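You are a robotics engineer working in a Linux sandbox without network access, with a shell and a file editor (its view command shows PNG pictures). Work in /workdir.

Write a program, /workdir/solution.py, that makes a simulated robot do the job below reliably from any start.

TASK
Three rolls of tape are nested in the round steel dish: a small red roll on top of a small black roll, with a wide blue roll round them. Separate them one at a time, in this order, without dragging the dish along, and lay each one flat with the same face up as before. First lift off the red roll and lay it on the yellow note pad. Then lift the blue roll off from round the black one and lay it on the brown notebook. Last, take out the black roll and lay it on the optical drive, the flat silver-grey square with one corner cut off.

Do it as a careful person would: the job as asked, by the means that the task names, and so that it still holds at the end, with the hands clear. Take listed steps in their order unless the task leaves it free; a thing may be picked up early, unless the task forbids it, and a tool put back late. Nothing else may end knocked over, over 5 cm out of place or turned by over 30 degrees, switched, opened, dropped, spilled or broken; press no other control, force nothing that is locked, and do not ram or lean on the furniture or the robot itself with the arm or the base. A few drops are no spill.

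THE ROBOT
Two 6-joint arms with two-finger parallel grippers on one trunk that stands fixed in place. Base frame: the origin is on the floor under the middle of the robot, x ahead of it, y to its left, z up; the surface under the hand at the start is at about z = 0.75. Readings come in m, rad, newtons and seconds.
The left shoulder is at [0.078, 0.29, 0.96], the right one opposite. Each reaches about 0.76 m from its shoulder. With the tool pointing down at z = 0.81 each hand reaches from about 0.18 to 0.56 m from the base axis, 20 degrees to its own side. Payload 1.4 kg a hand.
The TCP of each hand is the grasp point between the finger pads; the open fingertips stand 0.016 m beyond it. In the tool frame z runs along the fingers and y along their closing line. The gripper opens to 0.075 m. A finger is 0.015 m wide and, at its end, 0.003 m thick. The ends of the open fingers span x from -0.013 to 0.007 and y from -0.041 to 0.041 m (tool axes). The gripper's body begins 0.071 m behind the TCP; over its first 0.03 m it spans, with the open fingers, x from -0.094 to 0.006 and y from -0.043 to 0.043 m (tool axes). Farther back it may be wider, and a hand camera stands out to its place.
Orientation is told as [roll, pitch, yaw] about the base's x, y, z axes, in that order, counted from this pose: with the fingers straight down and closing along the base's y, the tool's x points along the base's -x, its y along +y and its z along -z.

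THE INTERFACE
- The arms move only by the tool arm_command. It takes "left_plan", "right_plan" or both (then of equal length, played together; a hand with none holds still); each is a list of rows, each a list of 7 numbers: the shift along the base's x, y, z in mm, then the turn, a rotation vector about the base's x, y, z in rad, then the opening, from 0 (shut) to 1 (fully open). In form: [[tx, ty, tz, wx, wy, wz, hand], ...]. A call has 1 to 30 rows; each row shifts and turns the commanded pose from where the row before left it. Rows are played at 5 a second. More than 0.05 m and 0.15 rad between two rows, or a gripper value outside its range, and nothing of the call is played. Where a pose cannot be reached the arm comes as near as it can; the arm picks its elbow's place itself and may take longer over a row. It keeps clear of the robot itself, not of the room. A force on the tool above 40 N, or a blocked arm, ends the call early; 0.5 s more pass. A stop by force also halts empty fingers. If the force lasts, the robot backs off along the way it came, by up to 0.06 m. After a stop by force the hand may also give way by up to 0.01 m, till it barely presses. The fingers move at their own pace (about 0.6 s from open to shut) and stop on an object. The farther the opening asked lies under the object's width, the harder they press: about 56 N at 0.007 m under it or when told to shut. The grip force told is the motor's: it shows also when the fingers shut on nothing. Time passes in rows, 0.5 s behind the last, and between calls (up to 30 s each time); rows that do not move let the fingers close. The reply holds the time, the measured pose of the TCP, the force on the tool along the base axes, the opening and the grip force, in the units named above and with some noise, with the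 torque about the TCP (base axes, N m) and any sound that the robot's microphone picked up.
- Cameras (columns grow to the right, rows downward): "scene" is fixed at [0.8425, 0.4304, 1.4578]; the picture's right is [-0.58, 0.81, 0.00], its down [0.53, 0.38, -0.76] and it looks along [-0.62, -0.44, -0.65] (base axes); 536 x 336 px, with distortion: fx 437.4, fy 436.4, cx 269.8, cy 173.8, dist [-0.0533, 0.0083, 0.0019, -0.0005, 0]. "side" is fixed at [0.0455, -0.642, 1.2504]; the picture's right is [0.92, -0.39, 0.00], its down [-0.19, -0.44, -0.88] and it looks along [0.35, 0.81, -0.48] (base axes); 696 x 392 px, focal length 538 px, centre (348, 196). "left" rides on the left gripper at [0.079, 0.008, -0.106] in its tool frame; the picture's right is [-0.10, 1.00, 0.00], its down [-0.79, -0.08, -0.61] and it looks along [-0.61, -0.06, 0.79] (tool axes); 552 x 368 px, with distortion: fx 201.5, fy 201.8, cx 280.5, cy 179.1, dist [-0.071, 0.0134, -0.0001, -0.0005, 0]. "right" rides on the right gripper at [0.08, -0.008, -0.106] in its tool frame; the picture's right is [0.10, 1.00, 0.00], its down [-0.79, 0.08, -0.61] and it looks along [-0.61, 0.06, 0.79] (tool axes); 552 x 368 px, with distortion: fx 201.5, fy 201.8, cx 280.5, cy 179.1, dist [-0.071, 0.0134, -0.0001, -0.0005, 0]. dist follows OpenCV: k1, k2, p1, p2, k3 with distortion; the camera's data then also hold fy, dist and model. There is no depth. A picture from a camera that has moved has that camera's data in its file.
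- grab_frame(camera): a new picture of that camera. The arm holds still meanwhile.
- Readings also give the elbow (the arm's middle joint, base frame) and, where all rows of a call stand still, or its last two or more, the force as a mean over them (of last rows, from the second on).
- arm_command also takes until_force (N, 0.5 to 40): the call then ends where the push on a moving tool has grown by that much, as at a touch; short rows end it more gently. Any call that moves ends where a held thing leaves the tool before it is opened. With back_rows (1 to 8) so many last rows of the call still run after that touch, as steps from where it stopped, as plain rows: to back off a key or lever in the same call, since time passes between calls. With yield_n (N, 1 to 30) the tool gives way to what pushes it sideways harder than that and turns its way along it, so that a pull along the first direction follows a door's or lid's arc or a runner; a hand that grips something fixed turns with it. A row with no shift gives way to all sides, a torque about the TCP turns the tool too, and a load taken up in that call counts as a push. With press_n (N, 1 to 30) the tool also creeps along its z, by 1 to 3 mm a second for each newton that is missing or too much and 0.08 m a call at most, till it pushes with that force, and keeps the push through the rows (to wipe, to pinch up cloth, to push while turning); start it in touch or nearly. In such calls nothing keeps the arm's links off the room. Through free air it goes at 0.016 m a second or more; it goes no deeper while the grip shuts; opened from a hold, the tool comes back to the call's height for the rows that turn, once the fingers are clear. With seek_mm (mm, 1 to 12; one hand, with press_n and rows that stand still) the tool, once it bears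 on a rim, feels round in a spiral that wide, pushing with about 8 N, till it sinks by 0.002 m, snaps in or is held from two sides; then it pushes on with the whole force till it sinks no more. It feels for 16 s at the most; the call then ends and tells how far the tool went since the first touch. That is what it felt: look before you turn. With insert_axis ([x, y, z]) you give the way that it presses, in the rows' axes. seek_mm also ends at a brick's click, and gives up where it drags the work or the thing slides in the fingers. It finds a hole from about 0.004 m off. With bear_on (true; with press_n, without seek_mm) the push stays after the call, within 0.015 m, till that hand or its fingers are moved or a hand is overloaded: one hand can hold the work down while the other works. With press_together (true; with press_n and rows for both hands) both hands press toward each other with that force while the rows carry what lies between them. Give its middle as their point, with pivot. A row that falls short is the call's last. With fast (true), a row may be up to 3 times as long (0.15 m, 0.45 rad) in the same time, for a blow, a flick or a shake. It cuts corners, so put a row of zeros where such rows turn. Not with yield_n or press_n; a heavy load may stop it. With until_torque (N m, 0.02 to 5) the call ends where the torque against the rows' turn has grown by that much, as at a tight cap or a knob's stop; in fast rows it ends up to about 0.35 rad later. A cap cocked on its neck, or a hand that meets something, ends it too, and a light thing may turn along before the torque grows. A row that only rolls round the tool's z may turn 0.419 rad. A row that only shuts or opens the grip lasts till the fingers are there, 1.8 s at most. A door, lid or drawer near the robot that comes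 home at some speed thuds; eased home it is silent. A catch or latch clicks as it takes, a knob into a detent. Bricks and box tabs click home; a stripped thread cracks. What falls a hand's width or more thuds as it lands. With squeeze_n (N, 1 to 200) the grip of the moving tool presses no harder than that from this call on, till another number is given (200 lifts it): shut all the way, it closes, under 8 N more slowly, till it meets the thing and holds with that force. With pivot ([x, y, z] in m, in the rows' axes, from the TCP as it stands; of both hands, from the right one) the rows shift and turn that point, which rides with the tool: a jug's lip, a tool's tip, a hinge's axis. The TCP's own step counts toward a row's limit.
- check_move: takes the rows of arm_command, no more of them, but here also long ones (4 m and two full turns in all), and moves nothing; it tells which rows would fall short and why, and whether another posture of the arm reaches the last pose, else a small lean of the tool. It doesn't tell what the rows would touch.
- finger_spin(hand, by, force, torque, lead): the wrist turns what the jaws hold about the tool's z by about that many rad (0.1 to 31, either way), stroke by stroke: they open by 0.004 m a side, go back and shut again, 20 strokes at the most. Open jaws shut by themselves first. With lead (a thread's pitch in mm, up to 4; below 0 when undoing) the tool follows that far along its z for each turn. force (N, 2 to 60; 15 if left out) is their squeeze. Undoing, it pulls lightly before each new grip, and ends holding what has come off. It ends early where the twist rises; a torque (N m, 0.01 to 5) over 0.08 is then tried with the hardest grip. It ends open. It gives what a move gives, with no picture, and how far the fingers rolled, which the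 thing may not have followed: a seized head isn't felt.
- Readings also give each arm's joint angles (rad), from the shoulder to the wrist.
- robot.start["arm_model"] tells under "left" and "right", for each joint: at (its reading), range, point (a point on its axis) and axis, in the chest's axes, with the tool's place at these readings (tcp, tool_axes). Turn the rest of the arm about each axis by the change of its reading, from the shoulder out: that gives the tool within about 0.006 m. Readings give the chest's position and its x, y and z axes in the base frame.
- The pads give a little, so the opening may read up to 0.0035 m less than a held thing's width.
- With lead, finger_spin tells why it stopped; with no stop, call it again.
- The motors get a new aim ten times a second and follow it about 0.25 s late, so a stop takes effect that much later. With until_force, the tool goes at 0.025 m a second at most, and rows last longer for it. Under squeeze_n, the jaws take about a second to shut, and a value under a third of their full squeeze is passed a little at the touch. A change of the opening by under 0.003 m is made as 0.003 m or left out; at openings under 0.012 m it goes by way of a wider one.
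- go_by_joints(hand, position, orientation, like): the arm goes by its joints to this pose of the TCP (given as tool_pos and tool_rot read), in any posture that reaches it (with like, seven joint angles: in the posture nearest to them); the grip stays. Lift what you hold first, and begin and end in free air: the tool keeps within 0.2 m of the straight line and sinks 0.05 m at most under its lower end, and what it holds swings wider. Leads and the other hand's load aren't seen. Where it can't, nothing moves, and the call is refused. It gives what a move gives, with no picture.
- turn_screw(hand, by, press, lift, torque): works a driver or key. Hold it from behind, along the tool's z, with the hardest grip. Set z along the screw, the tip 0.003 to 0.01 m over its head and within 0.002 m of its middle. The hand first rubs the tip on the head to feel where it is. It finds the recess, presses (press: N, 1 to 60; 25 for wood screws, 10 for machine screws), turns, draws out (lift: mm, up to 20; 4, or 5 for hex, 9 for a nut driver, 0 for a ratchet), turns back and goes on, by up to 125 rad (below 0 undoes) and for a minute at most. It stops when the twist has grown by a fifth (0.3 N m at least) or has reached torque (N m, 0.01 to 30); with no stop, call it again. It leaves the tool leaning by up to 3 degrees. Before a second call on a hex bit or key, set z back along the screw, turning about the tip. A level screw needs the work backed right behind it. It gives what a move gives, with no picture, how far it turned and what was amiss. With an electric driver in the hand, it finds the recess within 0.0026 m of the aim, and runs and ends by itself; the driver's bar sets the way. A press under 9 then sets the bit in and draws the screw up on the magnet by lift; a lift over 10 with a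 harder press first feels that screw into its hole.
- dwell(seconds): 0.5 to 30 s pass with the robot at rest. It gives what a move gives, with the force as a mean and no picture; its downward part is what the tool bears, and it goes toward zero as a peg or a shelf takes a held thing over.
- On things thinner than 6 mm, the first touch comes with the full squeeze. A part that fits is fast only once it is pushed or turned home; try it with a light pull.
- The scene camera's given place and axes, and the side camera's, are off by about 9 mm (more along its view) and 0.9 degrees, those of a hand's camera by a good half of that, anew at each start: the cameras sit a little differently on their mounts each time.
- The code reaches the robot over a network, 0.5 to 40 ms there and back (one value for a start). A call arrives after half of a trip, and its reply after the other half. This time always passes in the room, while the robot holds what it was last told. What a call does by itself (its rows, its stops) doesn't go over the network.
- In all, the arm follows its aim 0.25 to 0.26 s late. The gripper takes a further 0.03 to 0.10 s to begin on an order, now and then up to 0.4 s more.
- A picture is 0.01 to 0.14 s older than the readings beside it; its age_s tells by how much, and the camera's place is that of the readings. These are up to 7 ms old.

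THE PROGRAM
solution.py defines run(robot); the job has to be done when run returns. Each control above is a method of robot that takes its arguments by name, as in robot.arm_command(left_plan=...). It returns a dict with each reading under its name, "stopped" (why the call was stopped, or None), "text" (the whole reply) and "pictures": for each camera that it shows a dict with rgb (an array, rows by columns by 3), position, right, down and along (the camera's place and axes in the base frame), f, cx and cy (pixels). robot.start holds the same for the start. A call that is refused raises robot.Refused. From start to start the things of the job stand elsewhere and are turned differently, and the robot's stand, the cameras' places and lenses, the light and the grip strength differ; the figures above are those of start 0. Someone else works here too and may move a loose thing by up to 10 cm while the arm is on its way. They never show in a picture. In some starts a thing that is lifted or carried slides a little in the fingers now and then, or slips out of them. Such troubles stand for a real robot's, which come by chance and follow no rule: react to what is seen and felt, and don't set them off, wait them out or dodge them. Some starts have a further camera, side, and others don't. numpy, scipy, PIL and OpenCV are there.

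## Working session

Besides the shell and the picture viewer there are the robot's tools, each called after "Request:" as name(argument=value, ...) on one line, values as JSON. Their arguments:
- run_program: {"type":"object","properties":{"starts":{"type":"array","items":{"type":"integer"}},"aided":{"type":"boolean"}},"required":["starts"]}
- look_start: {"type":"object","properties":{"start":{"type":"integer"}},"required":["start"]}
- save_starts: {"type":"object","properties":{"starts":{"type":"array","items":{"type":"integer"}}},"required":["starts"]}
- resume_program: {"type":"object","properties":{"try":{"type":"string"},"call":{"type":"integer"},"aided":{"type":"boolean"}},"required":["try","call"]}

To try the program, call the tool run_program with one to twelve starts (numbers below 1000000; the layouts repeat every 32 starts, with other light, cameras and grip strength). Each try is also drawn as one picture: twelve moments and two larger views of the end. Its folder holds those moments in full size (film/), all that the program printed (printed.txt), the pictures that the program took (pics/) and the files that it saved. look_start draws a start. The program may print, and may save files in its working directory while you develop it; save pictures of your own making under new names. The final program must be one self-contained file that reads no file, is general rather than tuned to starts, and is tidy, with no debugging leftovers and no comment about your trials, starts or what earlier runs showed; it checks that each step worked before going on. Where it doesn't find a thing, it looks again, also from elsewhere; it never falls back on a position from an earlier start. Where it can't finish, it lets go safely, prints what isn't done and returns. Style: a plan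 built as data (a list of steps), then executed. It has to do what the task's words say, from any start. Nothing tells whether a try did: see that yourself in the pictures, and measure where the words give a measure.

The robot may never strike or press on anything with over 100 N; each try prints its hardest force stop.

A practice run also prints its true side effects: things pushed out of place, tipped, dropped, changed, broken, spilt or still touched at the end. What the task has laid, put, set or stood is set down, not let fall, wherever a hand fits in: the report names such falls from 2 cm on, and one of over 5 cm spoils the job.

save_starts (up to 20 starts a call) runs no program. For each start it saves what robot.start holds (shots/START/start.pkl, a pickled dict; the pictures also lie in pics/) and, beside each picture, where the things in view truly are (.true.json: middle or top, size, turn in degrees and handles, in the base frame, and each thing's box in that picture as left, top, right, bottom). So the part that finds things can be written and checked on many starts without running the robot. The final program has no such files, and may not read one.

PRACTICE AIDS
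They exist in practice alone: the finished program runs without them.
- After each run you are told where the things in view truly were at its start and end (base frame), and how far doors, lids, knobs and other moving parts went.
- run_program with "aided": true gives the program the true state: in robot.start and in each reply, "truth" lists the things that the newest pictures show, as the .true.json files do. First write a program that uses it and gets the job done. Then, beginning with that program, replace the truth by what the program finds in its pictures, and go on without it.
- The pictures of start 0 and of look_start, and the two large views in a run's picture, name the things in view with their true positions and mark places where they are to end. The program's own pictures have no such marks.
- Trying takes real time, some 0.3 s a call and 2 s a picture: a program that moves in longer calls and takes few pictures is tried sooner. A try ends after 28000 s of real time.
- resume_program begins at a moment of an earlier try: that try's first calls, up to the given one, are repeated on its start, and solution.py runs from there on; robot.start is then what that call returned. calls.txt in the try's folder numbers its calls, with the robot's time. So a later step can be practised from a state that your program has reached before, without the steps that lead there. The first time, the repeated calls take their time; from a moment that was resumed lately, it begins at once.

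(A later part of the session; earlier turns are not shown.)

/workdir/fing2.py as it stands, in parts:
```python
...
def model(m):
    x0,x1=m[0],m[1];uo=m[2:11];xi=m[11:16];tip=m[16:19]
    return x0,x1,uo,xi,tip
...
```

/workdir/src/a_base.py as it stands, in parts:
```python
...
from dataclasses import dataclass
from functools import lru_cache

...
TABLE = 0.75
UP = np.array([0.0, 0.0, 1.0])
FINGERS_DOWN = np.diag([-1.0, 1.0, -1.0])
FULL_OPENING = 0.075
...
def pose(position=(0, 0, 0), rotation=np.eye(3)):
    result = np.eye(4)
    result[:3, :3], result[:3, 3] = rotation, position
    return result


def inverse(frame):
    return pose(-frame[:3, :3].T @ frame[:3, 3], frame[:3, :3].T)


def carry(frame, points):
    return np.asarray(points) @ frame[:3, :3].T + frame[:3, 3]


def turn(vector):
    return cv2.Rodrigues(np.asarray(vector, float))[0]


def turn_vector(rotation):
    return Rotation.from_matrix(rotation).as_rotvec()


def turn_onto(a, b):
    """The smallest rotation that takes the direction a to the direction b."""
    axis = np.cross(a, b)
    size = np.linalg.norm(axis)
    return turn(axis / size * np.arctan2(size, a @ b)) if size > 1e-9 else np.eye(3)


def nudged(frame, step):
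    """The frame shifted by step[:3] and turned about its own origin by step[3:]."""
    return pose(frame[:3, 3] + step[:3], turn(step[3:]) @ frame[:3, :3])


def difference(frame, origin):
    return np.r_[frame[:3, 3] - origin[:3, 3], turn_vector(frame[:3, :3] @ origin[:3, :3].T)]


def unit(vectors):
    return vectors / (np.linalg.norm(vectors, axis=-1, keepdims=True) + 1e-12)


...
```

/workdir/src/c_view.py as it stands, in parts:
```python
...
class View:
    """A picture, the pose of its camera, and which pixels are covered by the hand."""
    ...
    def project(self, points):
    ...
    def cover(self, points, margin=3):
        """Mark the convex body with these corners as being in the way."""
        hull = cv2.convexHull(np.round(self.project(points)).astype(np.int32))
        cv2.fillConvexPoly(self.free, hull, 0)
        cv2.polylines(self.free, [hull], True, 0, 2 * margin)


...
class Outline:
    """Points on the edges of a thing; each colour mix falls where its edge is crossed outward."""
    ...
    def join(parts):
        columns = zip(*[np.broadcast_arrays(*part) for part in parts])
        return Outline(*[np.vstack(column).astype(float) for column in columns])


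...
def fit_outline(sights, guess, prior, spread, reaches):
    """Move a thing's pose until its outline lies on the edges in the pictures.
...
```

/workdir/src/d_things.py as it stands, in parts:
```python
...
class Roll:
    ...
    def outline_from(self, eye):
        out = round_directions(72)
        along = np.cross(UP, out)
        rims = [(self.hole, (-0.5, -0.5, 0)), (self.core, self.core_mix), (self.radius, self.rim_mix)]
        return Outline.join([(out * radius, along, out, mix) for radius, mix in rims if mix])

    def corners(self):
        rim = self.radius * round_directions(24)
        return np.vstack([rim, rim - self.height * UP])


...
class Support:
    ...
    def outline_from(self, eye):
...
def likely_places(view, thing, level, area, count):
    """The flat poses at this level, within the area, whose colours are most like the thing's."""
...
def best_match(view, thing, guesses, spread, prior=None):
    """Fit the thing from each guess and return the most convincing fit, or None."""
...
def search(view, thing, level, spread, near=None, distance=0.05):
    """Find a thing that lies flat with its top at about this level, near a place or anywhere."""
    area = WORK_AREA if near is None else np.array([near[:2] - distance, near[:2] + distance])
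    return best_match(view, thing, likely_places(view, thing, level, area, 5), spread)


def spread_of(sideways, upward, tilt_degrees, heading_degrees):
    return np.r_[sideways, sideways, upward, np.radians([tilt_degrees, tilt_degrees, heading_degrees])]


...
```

```bash
cd /workdir; cat > src/e_hand.py <<'E'


# ---------------------------------------------------------------- arms and hands

# A finger in the tool frame: how thick it is along z, and where its far edge runs (mm).
FINGER_FRONT = 6.0
FINGER_THICKNESS = ((-70, -50, -10.5, 14), (23.5, 23.0, 7.1, 2.85))
FINGER_FAR_EDGE = ((-70, -35, -15, 0, 8, 14), (-90, -49.6, -32.4, -19.7, -11.0, -2.4))
FINGER_RECESS = ((-35, 14), (2.3, -0.16))
FINGER_APEX = (5.0, 1.5, 16.0)
JOINT_LAG = np.array([0.003, 0.008, 0.007, 0.005, 0.0035, 0.004])


def finger_edges(width, side, z):
    """Points at these heights on a finger's outer front edge, inner front edge and far edge (m)."""
    z = np.asarray(z, float)
    front = np.full_like(z, FINGER_FRONT)
    edges = [(front, np.interp(z, *FINGER_THICKNESS)), (front, 0 * z),
             (np.interp(z, *FINGER_FAR_EDGE), np.interp(z, *FINGER_RECESS))]
    return np.array([np.c_[x, side * (500 * width + y), z] for x, y in edges]) / 1000


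def finger_outline(width):
    brighter, parts = np.full(3, -1 / 3), []
    for side in (-1, 1):
        outer = finger_edges(width, side, np.linspace(14, -48, 32))[0]
        far = finger_edges(width, side, np.linspace(14, -32, 20))[2]
        apex = np.tile(np.add(FINGER_APEX, [0, 500 * width, 0]) * [1, side, 1] / 1000, (4, 1))
        parts += [(outer, unit(np.gradient(outer, axis=0)), (0, side, 0), brighter),
                  (far, unit(np.gradient(far, axis=0)), (0, -side, 0), brighter),
                  (apex, (0, 1, 0), UP, brighter)]
    return Outline.join(parts)


def tool_pose(position, heading, lean):
    """The tool facing this heading, its fingers leaning that far forward from straight down."""
    return pose(position, turn(UP * heading) @ turn([0, -lean, 0]) @ FINGERS_DOWN)


class Linkage:
    """The joints of one arm: which poses they reach and how they move the tool."""

    def __init__(self, model, chest):
        self.moving = np.flatnonzero(np.linalg.norm(model["axis"], axis=1) > 0.5)
        self.at, self.range = np.array(model["at"])[self.moving], np.array(model["range"])[self.moving]
        self.points = carry(chest, model["point"])[self.moving]
        self.axes = unit(np.array(model["axis"])[self.moving] @ chest[:3, :3].T)
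        self.tool = chest @ pose(model["tcp"], np.transpose(model["tool_axes"]))
        self.foot = self.points[0] * [1, 1, 0]

    def outward(self, points):
        return unit(points * [1, 1, 0] - self.foot)

    def bearing(self, point):
        return np.arctan2(point[1] - self.foot[1], point[0] - self.foot[0])

    def forward(self, angles):
        """Tool positions, rotations and Jacobians for rows of joint angles."""
        rotation, shift = np.tile(np.eye(3), (len(angles), 1, 1)), np.zeros((len(angles), 3))
        hinges = []
        for axis, point, change in zip(self.axes, self.points, (angles - self.at).T):
            hinges.append((rotation @ axis, rotation @ point + shift))
            rotation = rotation @ Rotation.from_rotvec(np.outer(change, axis)).as_matrix()
            shift = hinges[-1][1] - rotation @ point
        position = rotation @ self.tool[:3, 3] + shift
        jacobian = np.stack([np.c_[np.cross(axis, position - point), axis] for axis, point in hinges], -1)
        return position, rotation @ self.tool[:3, :3], jacobian

    def reaches(self, positions, rotations):
        """Which of these poses the arm reaches with its joints clear of their ends."""
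        weights = np.repeat([1.0, 0.2], 3)
        angles = np.tile(self.at, (len(positions), 1))
        for _ in range(25):
            position, rotation, jacobian = self.forward(angles)
            miss = weights * np.c_[positions - position, turn_vector(rotations @ rotation.transpose(0, 2, 1))]
            scaled = weights[:, None] * jacobian
            transposed = scaled.transpose(0, 2, 1)
            step = np.linalg.solve(transposed @ scaled + 1e-4 * np.eye(6), transposed @ miss[..., None])[..., 0]
            step /= np.maximum(1, np.abs(step).max(1, keepdims=True) / 0.35)
            angles = np.clip(angles + step, self.range[:, 0] + 0.06, self.range[:, 1] - 0.06)
        return np.linalg.norm(miss, axis=1) < 0.0005


class Hand:
    """One arm with its gripper and camera.

    The readings tell the tool's position well but its orientation only to some degrees; skew is
    the rotation from the read to the true orientation, as the pictures show it.
    """

    def __init__(self, robot, name):
        start = robot.start
        self.robot, self.name = robot, name
        self.linkage = Linkage(start["arm_model"][name], pose(start["chest position"], np.transpose(start["chest axes"])))
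        self.take_readings(start)
        self.aim, self.opening = self.read, FULL_OPENING
        self.skew = np.eye(3)
        self.given_mount = self.mount = inverse(self.read) @ View(start["pictures"][name]).pose

    def take_readings(self, reply):
        rotation = Rotation.from_euler("xyz", reply[f"{self.name}_tool_rot"]).as_matrix()
        self.read = pose(reply[f"{self.name}_tool_pos"], rotation @ FINGERS_DOWN)
        self.angles = np.array(reply[f"{self.name}_joint angles"])[self.linkage.moving]
        self.width = reply[f"{self.name}_width"]

    @property
    def tool(self):
        return pose(self.read[:3, 3], self.skew @ self.read[:3, :3])

    def as_read(self, goal):
        return pose(goal[:3, 3], self.skew.T @ goal[:3, :3])

    def reaches(self, goals, spare=0.006):
        """Which of these tool poses are in reach, with some way to spare."""
        positions = goals[:, :3, 3] + spare * self.linkage.outward(goals[:, :3, 3])
        return self.linkage.reaches(positions, self.skew.T @ goals[:, :3, :3])

    def drawn_in(self, goal):
        """The goal, drawn toward the arm's foot as far as it takes to reach it."""
        goals = np.tile(goal, (40, 1, 1))
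        goals[:, :3, 3] -= np.outer(np.arange(40) * 0.004, self.linkage.outward(goal[:3, 3]))
        return goals[self.reaches(goals, spare=0.003).argmax()]

    def play(self, aims, **options):
        """Send the arm through these poses; False if it was stopped or fell short."""
        for first in range(0, len(aims), 30):
            rows = []
            for aim in aims[first:first + 30]:
                step, self.aim = difference(aim, self.aim), aim
                rows.append([*(step[:3] * 1000).tolist(), *step[3:].tolist(), float(self.opening / FULL_OPENING)])
            reply = self.robot.arm_command(**{f"{self.name}_plan": rows}, **options)
            self.take_readings(reply)
            if reply["stopped"] or "out of reach" in reply["text"]:
                self.aim = self.read
                return False
        return True

    def sweep(self, aim, pace, **options):
        """Go to a commanded pose along an arc about the arm's foot, starting and ending gently."""
        def coordinates(frame):
            radius = np.linalg.norm(frame[:2, 3] - self.linkage.foot[:2])
            angles = Rotation.from_matrix(frame[:3, :3] @ FINGERS_DOWN).as_euler("xyz")
            return np.r_[radius, self.linkage.bearing(frame[:3, 3]), frame[2, 3], angles]

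        start = coordinates(self.aim)
        change = coordinates(aim) - start
        length = np.linalg.norm(change[:3] * [1, start[0] + max(change[0], 0), 1])
        count = int(np.ceil(1.3 * max(length / pace, np.abs(change[3:]).sum() / 0.13, 1e-6)))
        time = np.arange(1, count + 1) / count
        progress = 0.4 * time + 0.6 * time ** 2 * (3 - 2 * time)
        aims = [pose(self.linkage.foot + [radius * np.cos(bearing), radius * np.sin(bearing), z],
                     Rotation.from_euler("xyz", angles).as_matrix() @ FINGERS_DOWN)
                for radius, bearing, z, *angles in start + np.outer(progress, change)]
        return self.play(aims, **options)

    def move(self, goal, pace=0.04, **options):
        """Go to a true tool pose, leading each joint that has to move by the lag of its friction."""
        jacobian = self.linkage.forward(self.angles[None])[2][0]
        to_joints = np.linalg.solve(jacobian.T @ jacobian + 1e-5 * np.eye(6), jacobian.T)
        target = self.as_read(goal)
        if np.linalg.norm(difference(target, self.read)[:3]) > 0.09:
            return self.sweep(target, pace, **options)
        needed = to_joints @ difference(target, self.read)
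        lag = np.clip(to_joints @ difference(self.aim, self.read), -3 * JOINT_LAG, 3 * JOINT_LAG)
        lead = np.sign(needed) * np.maximum(JOINT_LAG, lag * np.sign(needed))
        return self.sweep(nudged(target, jacobian @ np.where(np.abs(needed) > 0.001, lead, lag)), pace, **options)

    def settle(self, goal, tolerance, pace=0.02):
        """Go to a true tool pose and correct until the readings are within the tolerance."""
        for _ in range(4):
            if not self.move(goal, pace):
                return False
            if np.linalg.norm(goal[:3, 3] - self.read[:3, 3]) < tolerance:
                break
        return True

    def rise(self, height, pace=0.02):
        return self.move(self.drawn_in(nudged(self.tool, np.r_[height * UP, 0, 0, 0])), pace)

    def set_opening(self, opening, **options):
        self.opening = opening
        return self.play([self.aim], **options)

    def look(self):
        view = View(self.robot.grab_frame(camera=self.name)["pictures"][self.name])
        self.read = view.pose @ inverse(self.given_mount)
        view.pose = self.tool @ self.mount
        for side in (-1, 1):
            for part in ((16, 14, 0, -10), (-10, -50, -70)):
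                view.cover(carry(self.tool, finger_edges(self.width, side, part).reshape(-1, 3)))
        view.cover(carry(self.tool, list(product((-0.094, 0.008), (-0.062, 0.062), (-0.064, -0.11)))))
        return view

    def level(self, match, view):
        """Correct the skew by a thing that is known to lie flat, and return that thing's true pose."""
        correction = turn_onto(match.pose[:3, 2], UP)
        before = self.tool
        self.skew = correction @ self.skew
        view.pose = self.tool @ self.mount
        return self.tool @ inverse(before) @ match.pose

    def calibrate(self):
        """Find where the camera truly sits, from the outline of the fingers at two openings."""
        sights = []
        for opening in (0.045, FULL_OPENING):
            self.set_opening(opening)
            view = View(self.robot.grab_frame(camera=self.name)["pictures"][self.name])
            self.given_mount = inverse(self.read) @ view.pose
            sights.append((view, lambda eye, outline=finger_outline(self.width): outline))
        for view, _ in sights:
            view.pose = self.given_mount
        spread = np.r_[np.full(3, 0.006), np.full(3, np.radians(0.4))]
        shifts = product((-0.012, -0.006, 0, 0.006, 0.012), (-0.009, -0.003, 0.003, 0.009))
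        matches = [fit_outline(sights, pose(self.given_mount[:3, :3] @ [right, down, 0]), pose(), spread, (9, 7, 5, 3, 2, 1.5))
                   for down, right in shifts]
        best = max(matches, key=lambda match: match.agreement)
        self.mount = inverse(best.pose) @ self.given_mount
        return best.agreement
E
sed -i 's/^from functools import lru_cache/from functools import lru_cache\nfrom itertools import product/' src/a_base.py
cat > src/f_job.py <<'E'


# ---------------------------------------------------------------- grips

PINCH = np.array([-0.001, 0.0, 0.010])
TIP_CORNERS = np.array([[0.005, 0.0, 0.016], [-0.002, 0.0, 0.016]])
GRIP_DEPTH = {RED: 0.0115, BLUE: 0.014, BLACK: 0.014}
LEANS = np.radians([15, 20, 25, 30, 35, 40])
SWINGS = np.radians([0, 15, -15, 30, -30, 45, -45, 60, -60])
CARRY_LEVEL = DISH_RIM + 0.014
NEXT_LOOK = spread_of(0.02, 0.006, 1.5, 15)
IN_HAND = spread_of(0.01, 0.01, 6, 5)


class Setback(Exception):
    """A step did not work; the job goes on from what the cameras show."""


def lying(centre, heading, normal=UP):
    return pose(centre, turn_onto(UP, normal) @ turn(UP * heading))


def raised(frame, height):
    return pose(frame[:3, 3] + height * UP, frame[:3, :3])


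def hold_on(roll, lean, side):
    """The tool's pose in the roll's frame: across the whole roll, or on the wall at one side."""
    rotation = tool_pose((0, 0, 0), 0, lean)[:3, :3]
    wall = (roll.hole + roll.radius) / 2 + 0.0002
    lowest = (TIP_CORNERS @ rotation.T)[:, 2].min()
    return pose([-(rotation @ PINCH)[0], side * wall, -lowest - GRIP_DEPTH[roll]], rotation)


def hand_body(width):
    """Points on the fingers and round the camera, in the tool frame."""
    fingers = [finger_edges(width, side, (16, 8, 0, -10, -25, -50)).reshape(-1, 3) for side in (-1, 1)]
    return np.vstack(fingers + [list(product((0.062, 0.106), (-0.028, 0.028), (-0.092, -0.135)))])


@dataclass
class Grip:
    hand: Hand
    hold: np.ndarray
    heading: float
    cost: float

    def tool_at(self, roll_pose):
        return lying(roll_pose[:3, 3], self.heading, roll_pose[:3, 2]) @ self.hold


# ---------------------------------------------------------------- the job

class Job:
    def __init__(self, robot):
        self.robot = robot
        self.hands = [Hand(robot, name) for name in ("left", "right")]
        self.poses = {}
        self.dish = None
        self.scene_shift = np.zeros(3)

    def park(self, hand, swing=120):
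        side = np.sign(hand.linkage.foot[1])
        goal = tool_pose([0.13, side * 0.57, 0.96], side * np.radians(swing), 0)
        if np.linalg.norm(goal[:3, 3] - hand.read[:3, 3]) > 0.03:
            if hand.read[2, 3] < 0.87:
                hand.rise(0.88 - hand.read[2, 3], pace=0.04)
            hand.move(goal, pace=0.045)

    def prepare(self):
        for hand in self.hands:
            self.park(hand)
            note("calib", hand.name, hand.calibrate(), difference(hand.mount, hand.given_mount) * 1000)

    def survey(self):
        view = View(self.robot.grab_frame(camera="scene")["pictures"]["scene"])
        levels = {RED: DISH_FLOOR + 2 * RED.height, BLUE: DISH_FLOOR + BLUE.height}
        for thing in (RED, BLUE, PAD, NOTEBOOK, DRIVE):
            match = search(view, thing, levels.get(thing, TABLE + thing.height), FROM_AFAR)
            self.poses[thing] = match.pose
        self.dish = self.poses[BLUE][:3, 3].copy()
        self.poses[BLACK] = raised(self.poses[RED], -RED.height)

    def clearance(self, goals, width):
        points = np.einsum("nij,pj->npi", goals[:, :3, :3], hand_body(width)) + goals[:, None, :3, 3]
        beside = np.linalg.norm(points[..., :2] - self.dish[:2], axis=-1) - DISH_RADIUS
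        return np.maximum(beside, points[..., 2] - DISH_RIM).min(1)

    def laying_options(self, hand, roll, support, hold, spare):
        centre = self.poses[support][:3, 3] + roll.height * UP
        shortfalls = np.array([0, 0.004, 0.008, 0.013, 0.018, 0.024])
        options = list(product(shortfalls, SWINGS))
        frames = np.array([lying(centre - short * hand.linkage.outward(centre), hand.linkage.bearing(centre) + swing)
                           for short, swing in options])
        goals = frames @ hold
        costs = np.array([short / 0.0025 + abs(swing) for short, swing in options])
        costs += np.maximum(0, 0.012 - self.clearance(goals, 0.034 if roll.by_wall else FULL_OPENING)) / 0.002
        costs[~hand.reaches(raised_all(goals, 0.008), spare)] = np.inf
        return frames[costs.argmin()], costs.min()

    def choose_grip(self, roll, support, hands):
        grips = []
        centre, normal = self.poses[roll][:3, 3], self.poses[roll][:3, 2]
        for hand, side, lean in product(hands, (-1, 1) if roll.by_wall else (0,), LEANS):
            cost = (lean - LEANS[0]) / np.radians(5) + np.linalg.norm(centre[:2] - hand.linkage.foot[:2]) / 0.2
            if grips and cost > min(grip.cost for grip in grips):
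                continue
            hold = hold_on(roll, lean, side)
            headings = hand.linkage.bearing(centre) + SWINGS
            goals = np.array([lying(centre, heading, normal) @ hold for heading in headings])
            costs = np.where(hand.reaches(raised_all(goals, 0.04), 0.01), 2 * np.abs(SWINGS), np.inf)
            if np.isfinite(costs.min()):
                cost += costs.min() + self.laying_options(hand, roll, support, hold, 0.012)[1]
                grips.append(Grip(hand, hold, headings[costs.argmin()], cost))
        if not grips or not np.isfinite(min(grip.cost for grip in grips)):
            raise Setback(f"no hand reaches both the {roll.name} and the {support.name}")
        return min(grips, key=lambda grip: grip.cost)

    def sight_roll(self, hand, roll, spread, distance):
        view = hand.look()
        known = self.poses[roll]
        match = best_match(view, roll, [known] + likely_places(view, roll, known[2, 3], np.array([known[:2, 3] - distance, known[:2, 3] + distance]), 3), spread)
        show(view, roll, match)
        if match is None:
            raise Setback(f"the {roll.name} is not where it was")
        self.poses[roll] = hand.level(match, view)
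        return self.poses[roll][:3, 3] - known[:3, 3]

    def pick(self, roll, support):
        grip = self.choose_grip(roll, support, self.hands)
        hand = grip.hand
        for other in self.hands:
            if other is not hand:
                self.park(other)
        hand.opening = FULL_OPENING
        above = raised(grip.tool_at(self.poses[roll]), 0.085)
        above[:3, 3] -= 0.03 * turn(UP * grip.heading)[:, 0]
        hand.move(hand.drawn_in(above), pace=0.045)
        shift = self.sight_roll(hand, roll, FIRST_LOOK, 0.13)
        self.dish = self.dish + shift
        for thing in self.poses:
            if thing is not roll and (roll is RED or isinstance(thing, Roll)):
                self.poses[thing] = nudged(self.poses[thing], np.r_[shift, 0, 0, 0])
        grip = self.choose_grip(roll, support, [hand])
        note("grip", roll.name, hand.name, grip.cost, np.degrees(grip.heading), grip.hold[:3, 3] * 1000, np.degrees(np.arcsin(grip.hold[0, 2])))
        hand.opening = 0.0225 if roll.by_wall else FULL_OPENING
        depth = GRIP_DEPTH[roll]
        tolerance = 0.0007 if roll.by_wall else 0.0015
        hand.move(raised(grip.tool_at(self.poses[roll]), depth + 0.025), pace=0.025)
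        self.sight_roll(hand, roll, NEXT_LOOK, 0.13)
        for _ in range(5):
            hand.settle(raised(grip.tool_at(self.poses[roll]), depth + 0.005), tolerance, pace=0.01)
            self.sight_roll(hand, roll, NEXT_LOOK, 0.02)
            miss = (inverse(hand.tool) @ raised(grip.tool_at(self.poses[roll]), depth + 0.005))[:3, 3]
            note("miss", miss * 1000, np.degrees(turn_vector(hand.skew)))
            if abs(miss[1]) < tolerance and np.linalg.norm(miss) < 0.0025:
                break
        hand.move(grip.tool_at(self.poses[roll]), pace=0.004, until_force=12)
        self.sight_roll(hand, roll, NEXT_LOOK, 0.02)
        note("down", difference(grip.tool_at(self.poses[roll]), hand.tool)[:3] * 1000)
        hand.set_opening(0.0)
        note("shut", hand.width)
        self.held = inverse(hand.tool) @ self.poses[roll]
        self.sight_held(hand, roll)
        if not hand.rise(CARRY_LEVEL + roll.height - self.poses[roll][2, 3], pace=0.008):
            raise Setback("lift stopped")
        self.sight_held(hand, roll)
        return hand

    def sight_held(self, hand, roll):
        view = hand.look()
        expected = hand.tool @ self.held
        guesses = [expected] + [nudged(expected, np.r_[0.005 * axis, 0, 0, 0]) for axis in np.vstack([np.eye(3), -np.eye(3)])]
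        match = best_match(view, roll, guesses, IN_HAND, expected)
        show(view, roll, match)
        if match is None:
            raise Setback(f"the {roll.name} is not in the hand")
        normal = match.pose[:3, 2]
        forward = unit(np.cross(hand.tool[:3, 1], normal))
        self.poses[roll] = pose(match.pose[:3, 3], np.c_[forward, np.cross(normal, forward), normal])
        self.held = inverse(hand.tool) @ self.poses[roll]
        note("held", (inverse(self.held))[:3, 3] * 1000, np.degrees(np.arcsin(inverse(self.held)[[0, 2], [2, 1]])), hand.width)
        view.cover(carry(self.poses[roll], roll.corners()))
        return view

    def sight_support(self, hand, view, support, spread, distance):
        known = self.poses[support]
        match = best_match(view, support, [known] + likely_places(view, support, known[2, 3], np.array([known[:2, 3] - distance, known[:2, 3] + distance]), 3), spread)
        show(view, support, match)
        if match is None:
            raise Setback(f"the {support.name} is not where it was")
        self.poses[support] = hand.level(match, view)
        note("support", (self.poses[support] - known)[:3, 3] * 1000, self.poses[support][:3, 3], np.degrees(turn_vector(hand.skew)))

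    def lay(self, hand, roll, support):
        def goal():
            return self.laying_options(hand, roll, support, inverse(self.held), 0.004)[0] @ inverse(self.held)

        if not hand.move(hand.drawn_in(raised(goal(), CARRY_LEVEL - self.poses[support][2, 3])), pace=0.025):
            raise Setback("carry stopped")
        self.sight_support(hand, self.sight_held(hand, roll), support, NEXT_LOOK, 0.13)
        for height in (0.025, 0.008):
            hand.settle(hand.drawn_in(raised(goal(), height)), 0.002, pace=0.012)
            self.sight_support(hand, self.sight_held(hand, roll), support, spread_of(0.02, 0.003, 0.7, 10), 0.03)
        final = goal()
        hand.move(raised(final, -0.003), pace=0.003, until_force=10)
        note("touch", difference(final, hand.tool)[:3] * 1000)
        self.sight_held(hand, roll)
        hand.set_opening(0.034 if roll.by_wall else FULL_OPENING)
        hand.rise(0.03, pace=0.01)
        hand.rise(0.05, pace=0.03)
        self.sight_roll(hand, roll, NEXT_LOOK, 0.03)
        note("laid", (self.poses[roll] - self.poses[support])[:3, 3] * 1000)

    def shift_roll(self, roll, support):
        self.lay(self.pick(roll, support), roll, support)

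    def withdraw(self):
        for hand in self.hands:
            self.park(hand)


def raised_all(frames, height):
    return pose(height * UP) @ frames


PLAN = [
    (Job.prepare, ()),
    (Job.survey, ()),
    (Job.shift_roll, (RED, PAD)),
    (Job.shift_roll, (BLUE, NOTEBOOK)),
    (Job.shift_roll, (BLACK, DRIVE)),
    (Job.withdraw, ()),
]


def run(robot):
    job = Job(robot)
    for action, arguments in PLAN:
        try:
            action(job, *arguments)
        except Setback as setback:
            print("Not done:", setback)
            robot.dwell(seconds=1)
            for camera in ("scene", "left", "right"):
                robot.grab_frame(camera=camera)
            return
E
cat > src/z_dev.py <<'E'


# ---- development only
import pickle as _pickle, os as _os, traceback as _tb
np.set_printoptions(precision=2, suppress=True, linewidth=170)
_LOG = []; _N = [0]; _NOTES = open('notes.txt', 'w') if __name__ != 'replay' else None
def note(*a):
    print(_N[0], *[('%.4g' % x if isinstance(x, float) else x) for x in a], file=_NOTES, flush=True)
def show(view, thing, match):
    note('  see', thing.name, None if match is None else np.array([match.seen, match.agreement, match.colours]))
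    if __name__ == 'replay' and not _os.environ.get('SHOW'): return
    _os.makedirs('ov', exist_ok=True)
    im = cv2.resize((view.rgb[..., ::-1] * (0.75 + 0.25 * view.free[..., None])).astype(np.uint8), None, fx=1.5, fy=1.5)
    if match is not None:
        for p in view.project(carry(match.pose, thing.outline_from(carry(inverse(match.pose), view.pose[:3, 3])).points)):
            cv2.circle(im, tuple(np.round((p + .5) * 1.5 - .5).astype(int).tolist()), 0, (0, 255, 0), -1)
    cv2.imwrite('ov/%03d_%s.jpg' % (_N[0], thing.name.split()[0]), im, [1, 92])
class _Spy:
    def __init__(s, robot): s._r = robot; s.start = robot.start; s.Refused = robot.Refused; _LOG.append(('start', {}, robot.start))
    def __getattr__(s, name):
        def call(**k):
            r = getattr(s._r, name)(**k); _N[0] += 1; _LOG.append((name, k, r))
            odd = [l[:170] for l in r['text'].split('\n') if name != 'grab_frame' and not l.startswith(('left_', 'right_', 'clock', 'chest')) and 'joints allow' not in l]
            if r.get('stopped') or odd: note('   !!', r.get('clock'), odd or r['stopped'])
            return r
        return call
_run = run
def run(robot):
    try: _run(_Spy(robot))
    except Exception: note(_tb.format_exc()); raise
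    finally:
        if __name__ != 'replay':
            for _, _, r in _LOG:
                for p in r.get('pictures', {}).values(): p['rgb'] = cv2.imencode('.png', p['rgb'])[1]
            _pickle.dump(_LOG, open('log.pkl', 'wb'))
E
cat > build.sh <<'E'
#!/bin/bash
cd /workdir
if [ "$1" = final ]; then cat src/[a-y]_*.py | grep -vE '^\s*(note|show)\(' > solution.py; else cat src/[a-z]_*.py > solution.py; fi
python3 -m py_compile solution.py
E
chmod +x build.sh; ./build.sh; df -h /workdir | tail -1
```

```text
/dev/vda        252G  1.7G   80G   3% /
```

Request:
run_program(starts=[0])

```text
start 0: the program ran to its end; ended at 105 s after 98 calls; force stops 0; side effects: insulating tape is still touched; picture: runs/006_start0/film.png
truly, at the start (base frame, m): insulating tape middle [0.35, 0.048, 0.792], turned -90.0 degrees; sticky notes middle [0.426, -0.228, 0.755], turned -162.0 degrees; masking tape middle [0.35, 0.048, 0.776], turned -90.0 degrees; brown notebook middle [0.524, 0.039, 0.753], turned 156.0 degrees; insulating tape middle [0.35, 0.048, 0.773], turned -90.0 degrees; optical drive middle [0.337, 0.294, 0.756], turned -157.0 degrees; steel parts dish middle [0.35, 0.048, 0.771], turned -90.0 degrees; brown notebook cover middle [0.524, 0.039, 0.758], turned to -0.0 degrees (shut 0.0, open 180.0)
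truly, at the end (base frame, m): insulating tape middle [0.427, -0.227, 0.769], turned -128.0 degrees; sticky notes middle [0.426, -0.228, 0.755], turned -162.0 degrees; masking tape middle [0.524, 0.041, 0.771], turned -77.0 degrees; brown notebook middle [0.524, 0.039, 0.753], turned 156.0 degrees; insulating tape middle [0.35, 0.048, 0.773], turned -90.0 degrees; optical drive middle [0.337, 0.294, 0.756], turned -157.0 degrees; steel parts dish middle [0.35, 0.048, 0.771], turned -90.0 degrees; brown notebook cover middle [0.524, 0.039, 0.758], turned to -0.0 degrees (shut 0.0, open 180.0); usb charger middle [0.704, -0.038, 0.764], turned 124.0 degrees
truly, parts that move: brown notebook cover turns from 0 (shut) to 180 (open) degrees: -0 at the start, -0 to -0 on the way, -0 at the end; green notebook cover turns from 0 (shut) to 180 (open) degrees: -0 at the start, -0 to -0 on the way, -0 at the end
Not done: the black roll is not in the hand
```

```bash
cd /workdir; ls; ls runs; ls runs/006_start0 runs/006_start0/ov; cat runs/006_start0/notes.txt; wc -l src/*.py
```

```text
__pycache__
an1.pkl
an1.py
build.sh
cam.py
cols.py
fing.pkl
fing1.py
fing2.py
fing_fit.pkl
kin.py
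mont.py
ortho.py
pics
probe2.py
runs
shots
solution.py
src
start0
t_scene.py
tab.py
v
003_start0
004_start0
005_start1
005_start10
005_start15
005_start16
005_start3
005_start8
006_start0
runs/006_start0:
calls.txt
film
film.png
log.pkl
notes.txt
ov
pics
printed.txt
solution.py

runs/006_start0/ov:
014_red.jpg
016_red.jpg
021_red.jpg
023_red.jpg
025_red.jpg
027_red.jpg
029_red.jpg
029_yellow.jpg
031_red.jpg
031_yellow.jpg
033_red.jpg
033_yellow.jpg
035_red.jpg
039_red.jpg
044_blue.jpg
046_blue.jpg
051_blue.jpg
056_blue.jpg
061_blue.jpg
063_blue.jpg
065_blue.jpg
067_blue.jpg
069_blue.jpg
069_brown.jpg
073_blue.jpg
073_brown.jpg
075_blue.jpg
075_brown.jpg
077_blue.jpg
081_blue.jpg
083_black.jpg
085_black.jpg
090_black.jpg
092_black.jpg
094_black.jpg
5 calib left 0.9707 [-6.62 -4.85  2.65 -8.43 -6.5  -1.85]
10 calib right 0.9675 [ -5.11  -2.33   2.71 -11.77   1.96   4.37]
14   see red roll [1.   0.93 0.91]
14 grip red roll right 2.262 49.97 [-3.55  0.    5.25] 15
16   see red roll [1.   0.95 0.91]
21   see red roll [1.   0.95 0.86]
21 miss [ 2.27 -0.72  0.09] [ 0.84 -0.19  0.  ]
23   see red roll [0.99 0.96 0.79]
23 down [-0.9  -0.05 -2.49]
24 shut 0.0598
25   see red roll [0.89 0.97 0.63]
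25 held [-3.03  0.06  7.65] [15.26  0.19] 0.0598
27   see red roll [0.89 0.97 0.87]
27 held [-2.86  0.07  7.5 ] [15.36  0.26] 0.0598
29   see red roll [0.89 0.79 0.49]
29 held [-2.35  0.12  7.07] [15.21  0.33] 0.0598
29   see yellow note pad [0.57 0.99 0.96]
29 support [ 0.29  4.35 -1.91] [ 0.43 -0.23  0.76] [ 1.06 -0.16  0.  ]
31   see red roll [0.89 0.79 0.42]
31 held [-2.38  0.12  7.13] [15.27  0.22] 0.0598
31   see yellow note pad [0.55 0.99 0.85]
31 support [-0.28  1.54 -0.94] [ 0.43 -0.23  0.76] [ 1.11 -0.2   0.  ]
33   see red roll [0.89 0.92 0.58]
33 held [-2.47  0.12  7.2 ] [15.23  0.22] 0.0598
33   see yellow note pad [0.53 0.99 0.85]
33 support [ 0.36 -0.2  -0.13] [ 0.43 -0.23  0.76] [ 1.04 -0.32  0.  ]
34 touch [-0.07  0.62 -0.8 ]
35   see red roll [0.89 0.92 0.76]
35 held [-2.57  0.11  7.22] [15.62  0.26] 0.0598
39   see red roll [1.   0.88 0.9 ]
39 laid [ 0.82 -0.34 20.87]
44   see blue roll [0.98 0.95 0.99]
44 grip blue roll left 2.171 -40.88 [ -3.55 -47.2    2.75] 15
46   see blue roll [0.91 0.95 0.99]
51   see blue roll [0.84 0.95 0.88]
51 miss [-0.65 -0.73 -0.21] [-0.13 -1.59  0.  ]
56   see blue roll [0.82 0.95 0.85]
56 miss [-3.36  0.79  0.06] [-0.12 -1.58  0.  ]
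61   see blue roll [0.83 0.95 0.86]
61 miss [-1.21  0.61  0.89] [-0.1  -1.65 -0.  ]
63   see blue roll [0.74 0.91 0.79]
63 down [ 1.62  0.09 -0.97]
64 shut 0.0155
65   see blue roll [0.69 0.93 0.83]
65 held [ -4.12 -46.17   3.4 ] [15.13 -0.09] 0.0155
67   see blue roll [0.69 0.94 0.79]
67 held [ -4.03 -46.19   3.37] [15.19 -0.03] 0.0155
69   see blue roll [0.7  0.88 0.82]
69 held [ -4.12 -46.32   3.8 ] [15.12 -0.2 ] 0.0155
69   see brown notebook [0.5  0.95 0.76]
69 support [-6.43  7.01 -1.64] [0.52 0.04 0.76] [ 0.73 -3.05 -0.01]
73   see blue roll [0.7  0.93 0.82]
73 held [ -4.03 -46.29   3.73] [15.2  -0.17] 0.0152
73   see brown notebook [0.36 0.95 0.7 ]
73 support [ 1.95 -2.52  2.04] [0.52 0.04 0.76] [ 0.78 -3.14 -0.01]
75   see blue roll [0.7  0.92 0.84]
75 held [ -4.03 -46.29   3.78] [15.17 -0.19] 0.0152
75   see brown notebook [0.37 0.93 0.74]
75 support [-1.55 -2.03 -0.22] [0.52 0.04 0.76] [ 0.78 -3.03 -0.01]
76    !! 87.6 ["stopped in row 5 (left hand): the force on the tool changed by as much as was asked; the commanded pose now lies on the row's line, as far along as the tool got"]
76 touch [-1.17 -0.87 -4.51]
77   see blue roll [0.7  0.92 0.84]
77 held [ -3.79 -46.13   3.33] [15.07 -0.12] 0.0152
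81   see blue roll [1.   0.88 0.98]
81 laid [-0.24  1.99 24.25]
83   see black roll [1.   0.98 0.91]
83 grip black roll left 1.906 -40.86 [-3.55  0.    2.75] 15
85   see black roll [1.   0.99 0.82]
90   see black roll [1.   0.99 0.53]
90 miss [ 1.36 -0.95  0.11] [-0.03 -1.67 -0.  ]
92   see black roll [1.   0.99 0.38]
92 down [-0.7  -0.08 -0.73]
93 shut 0.0592
94   see black roll None
   64 src/a_base.py
  113 src/c_view.py
  203 src/d_things.py
  218 src/e_hand.py
  247 src/f_job.py
   35 src/z_dev.py
  880 total
```

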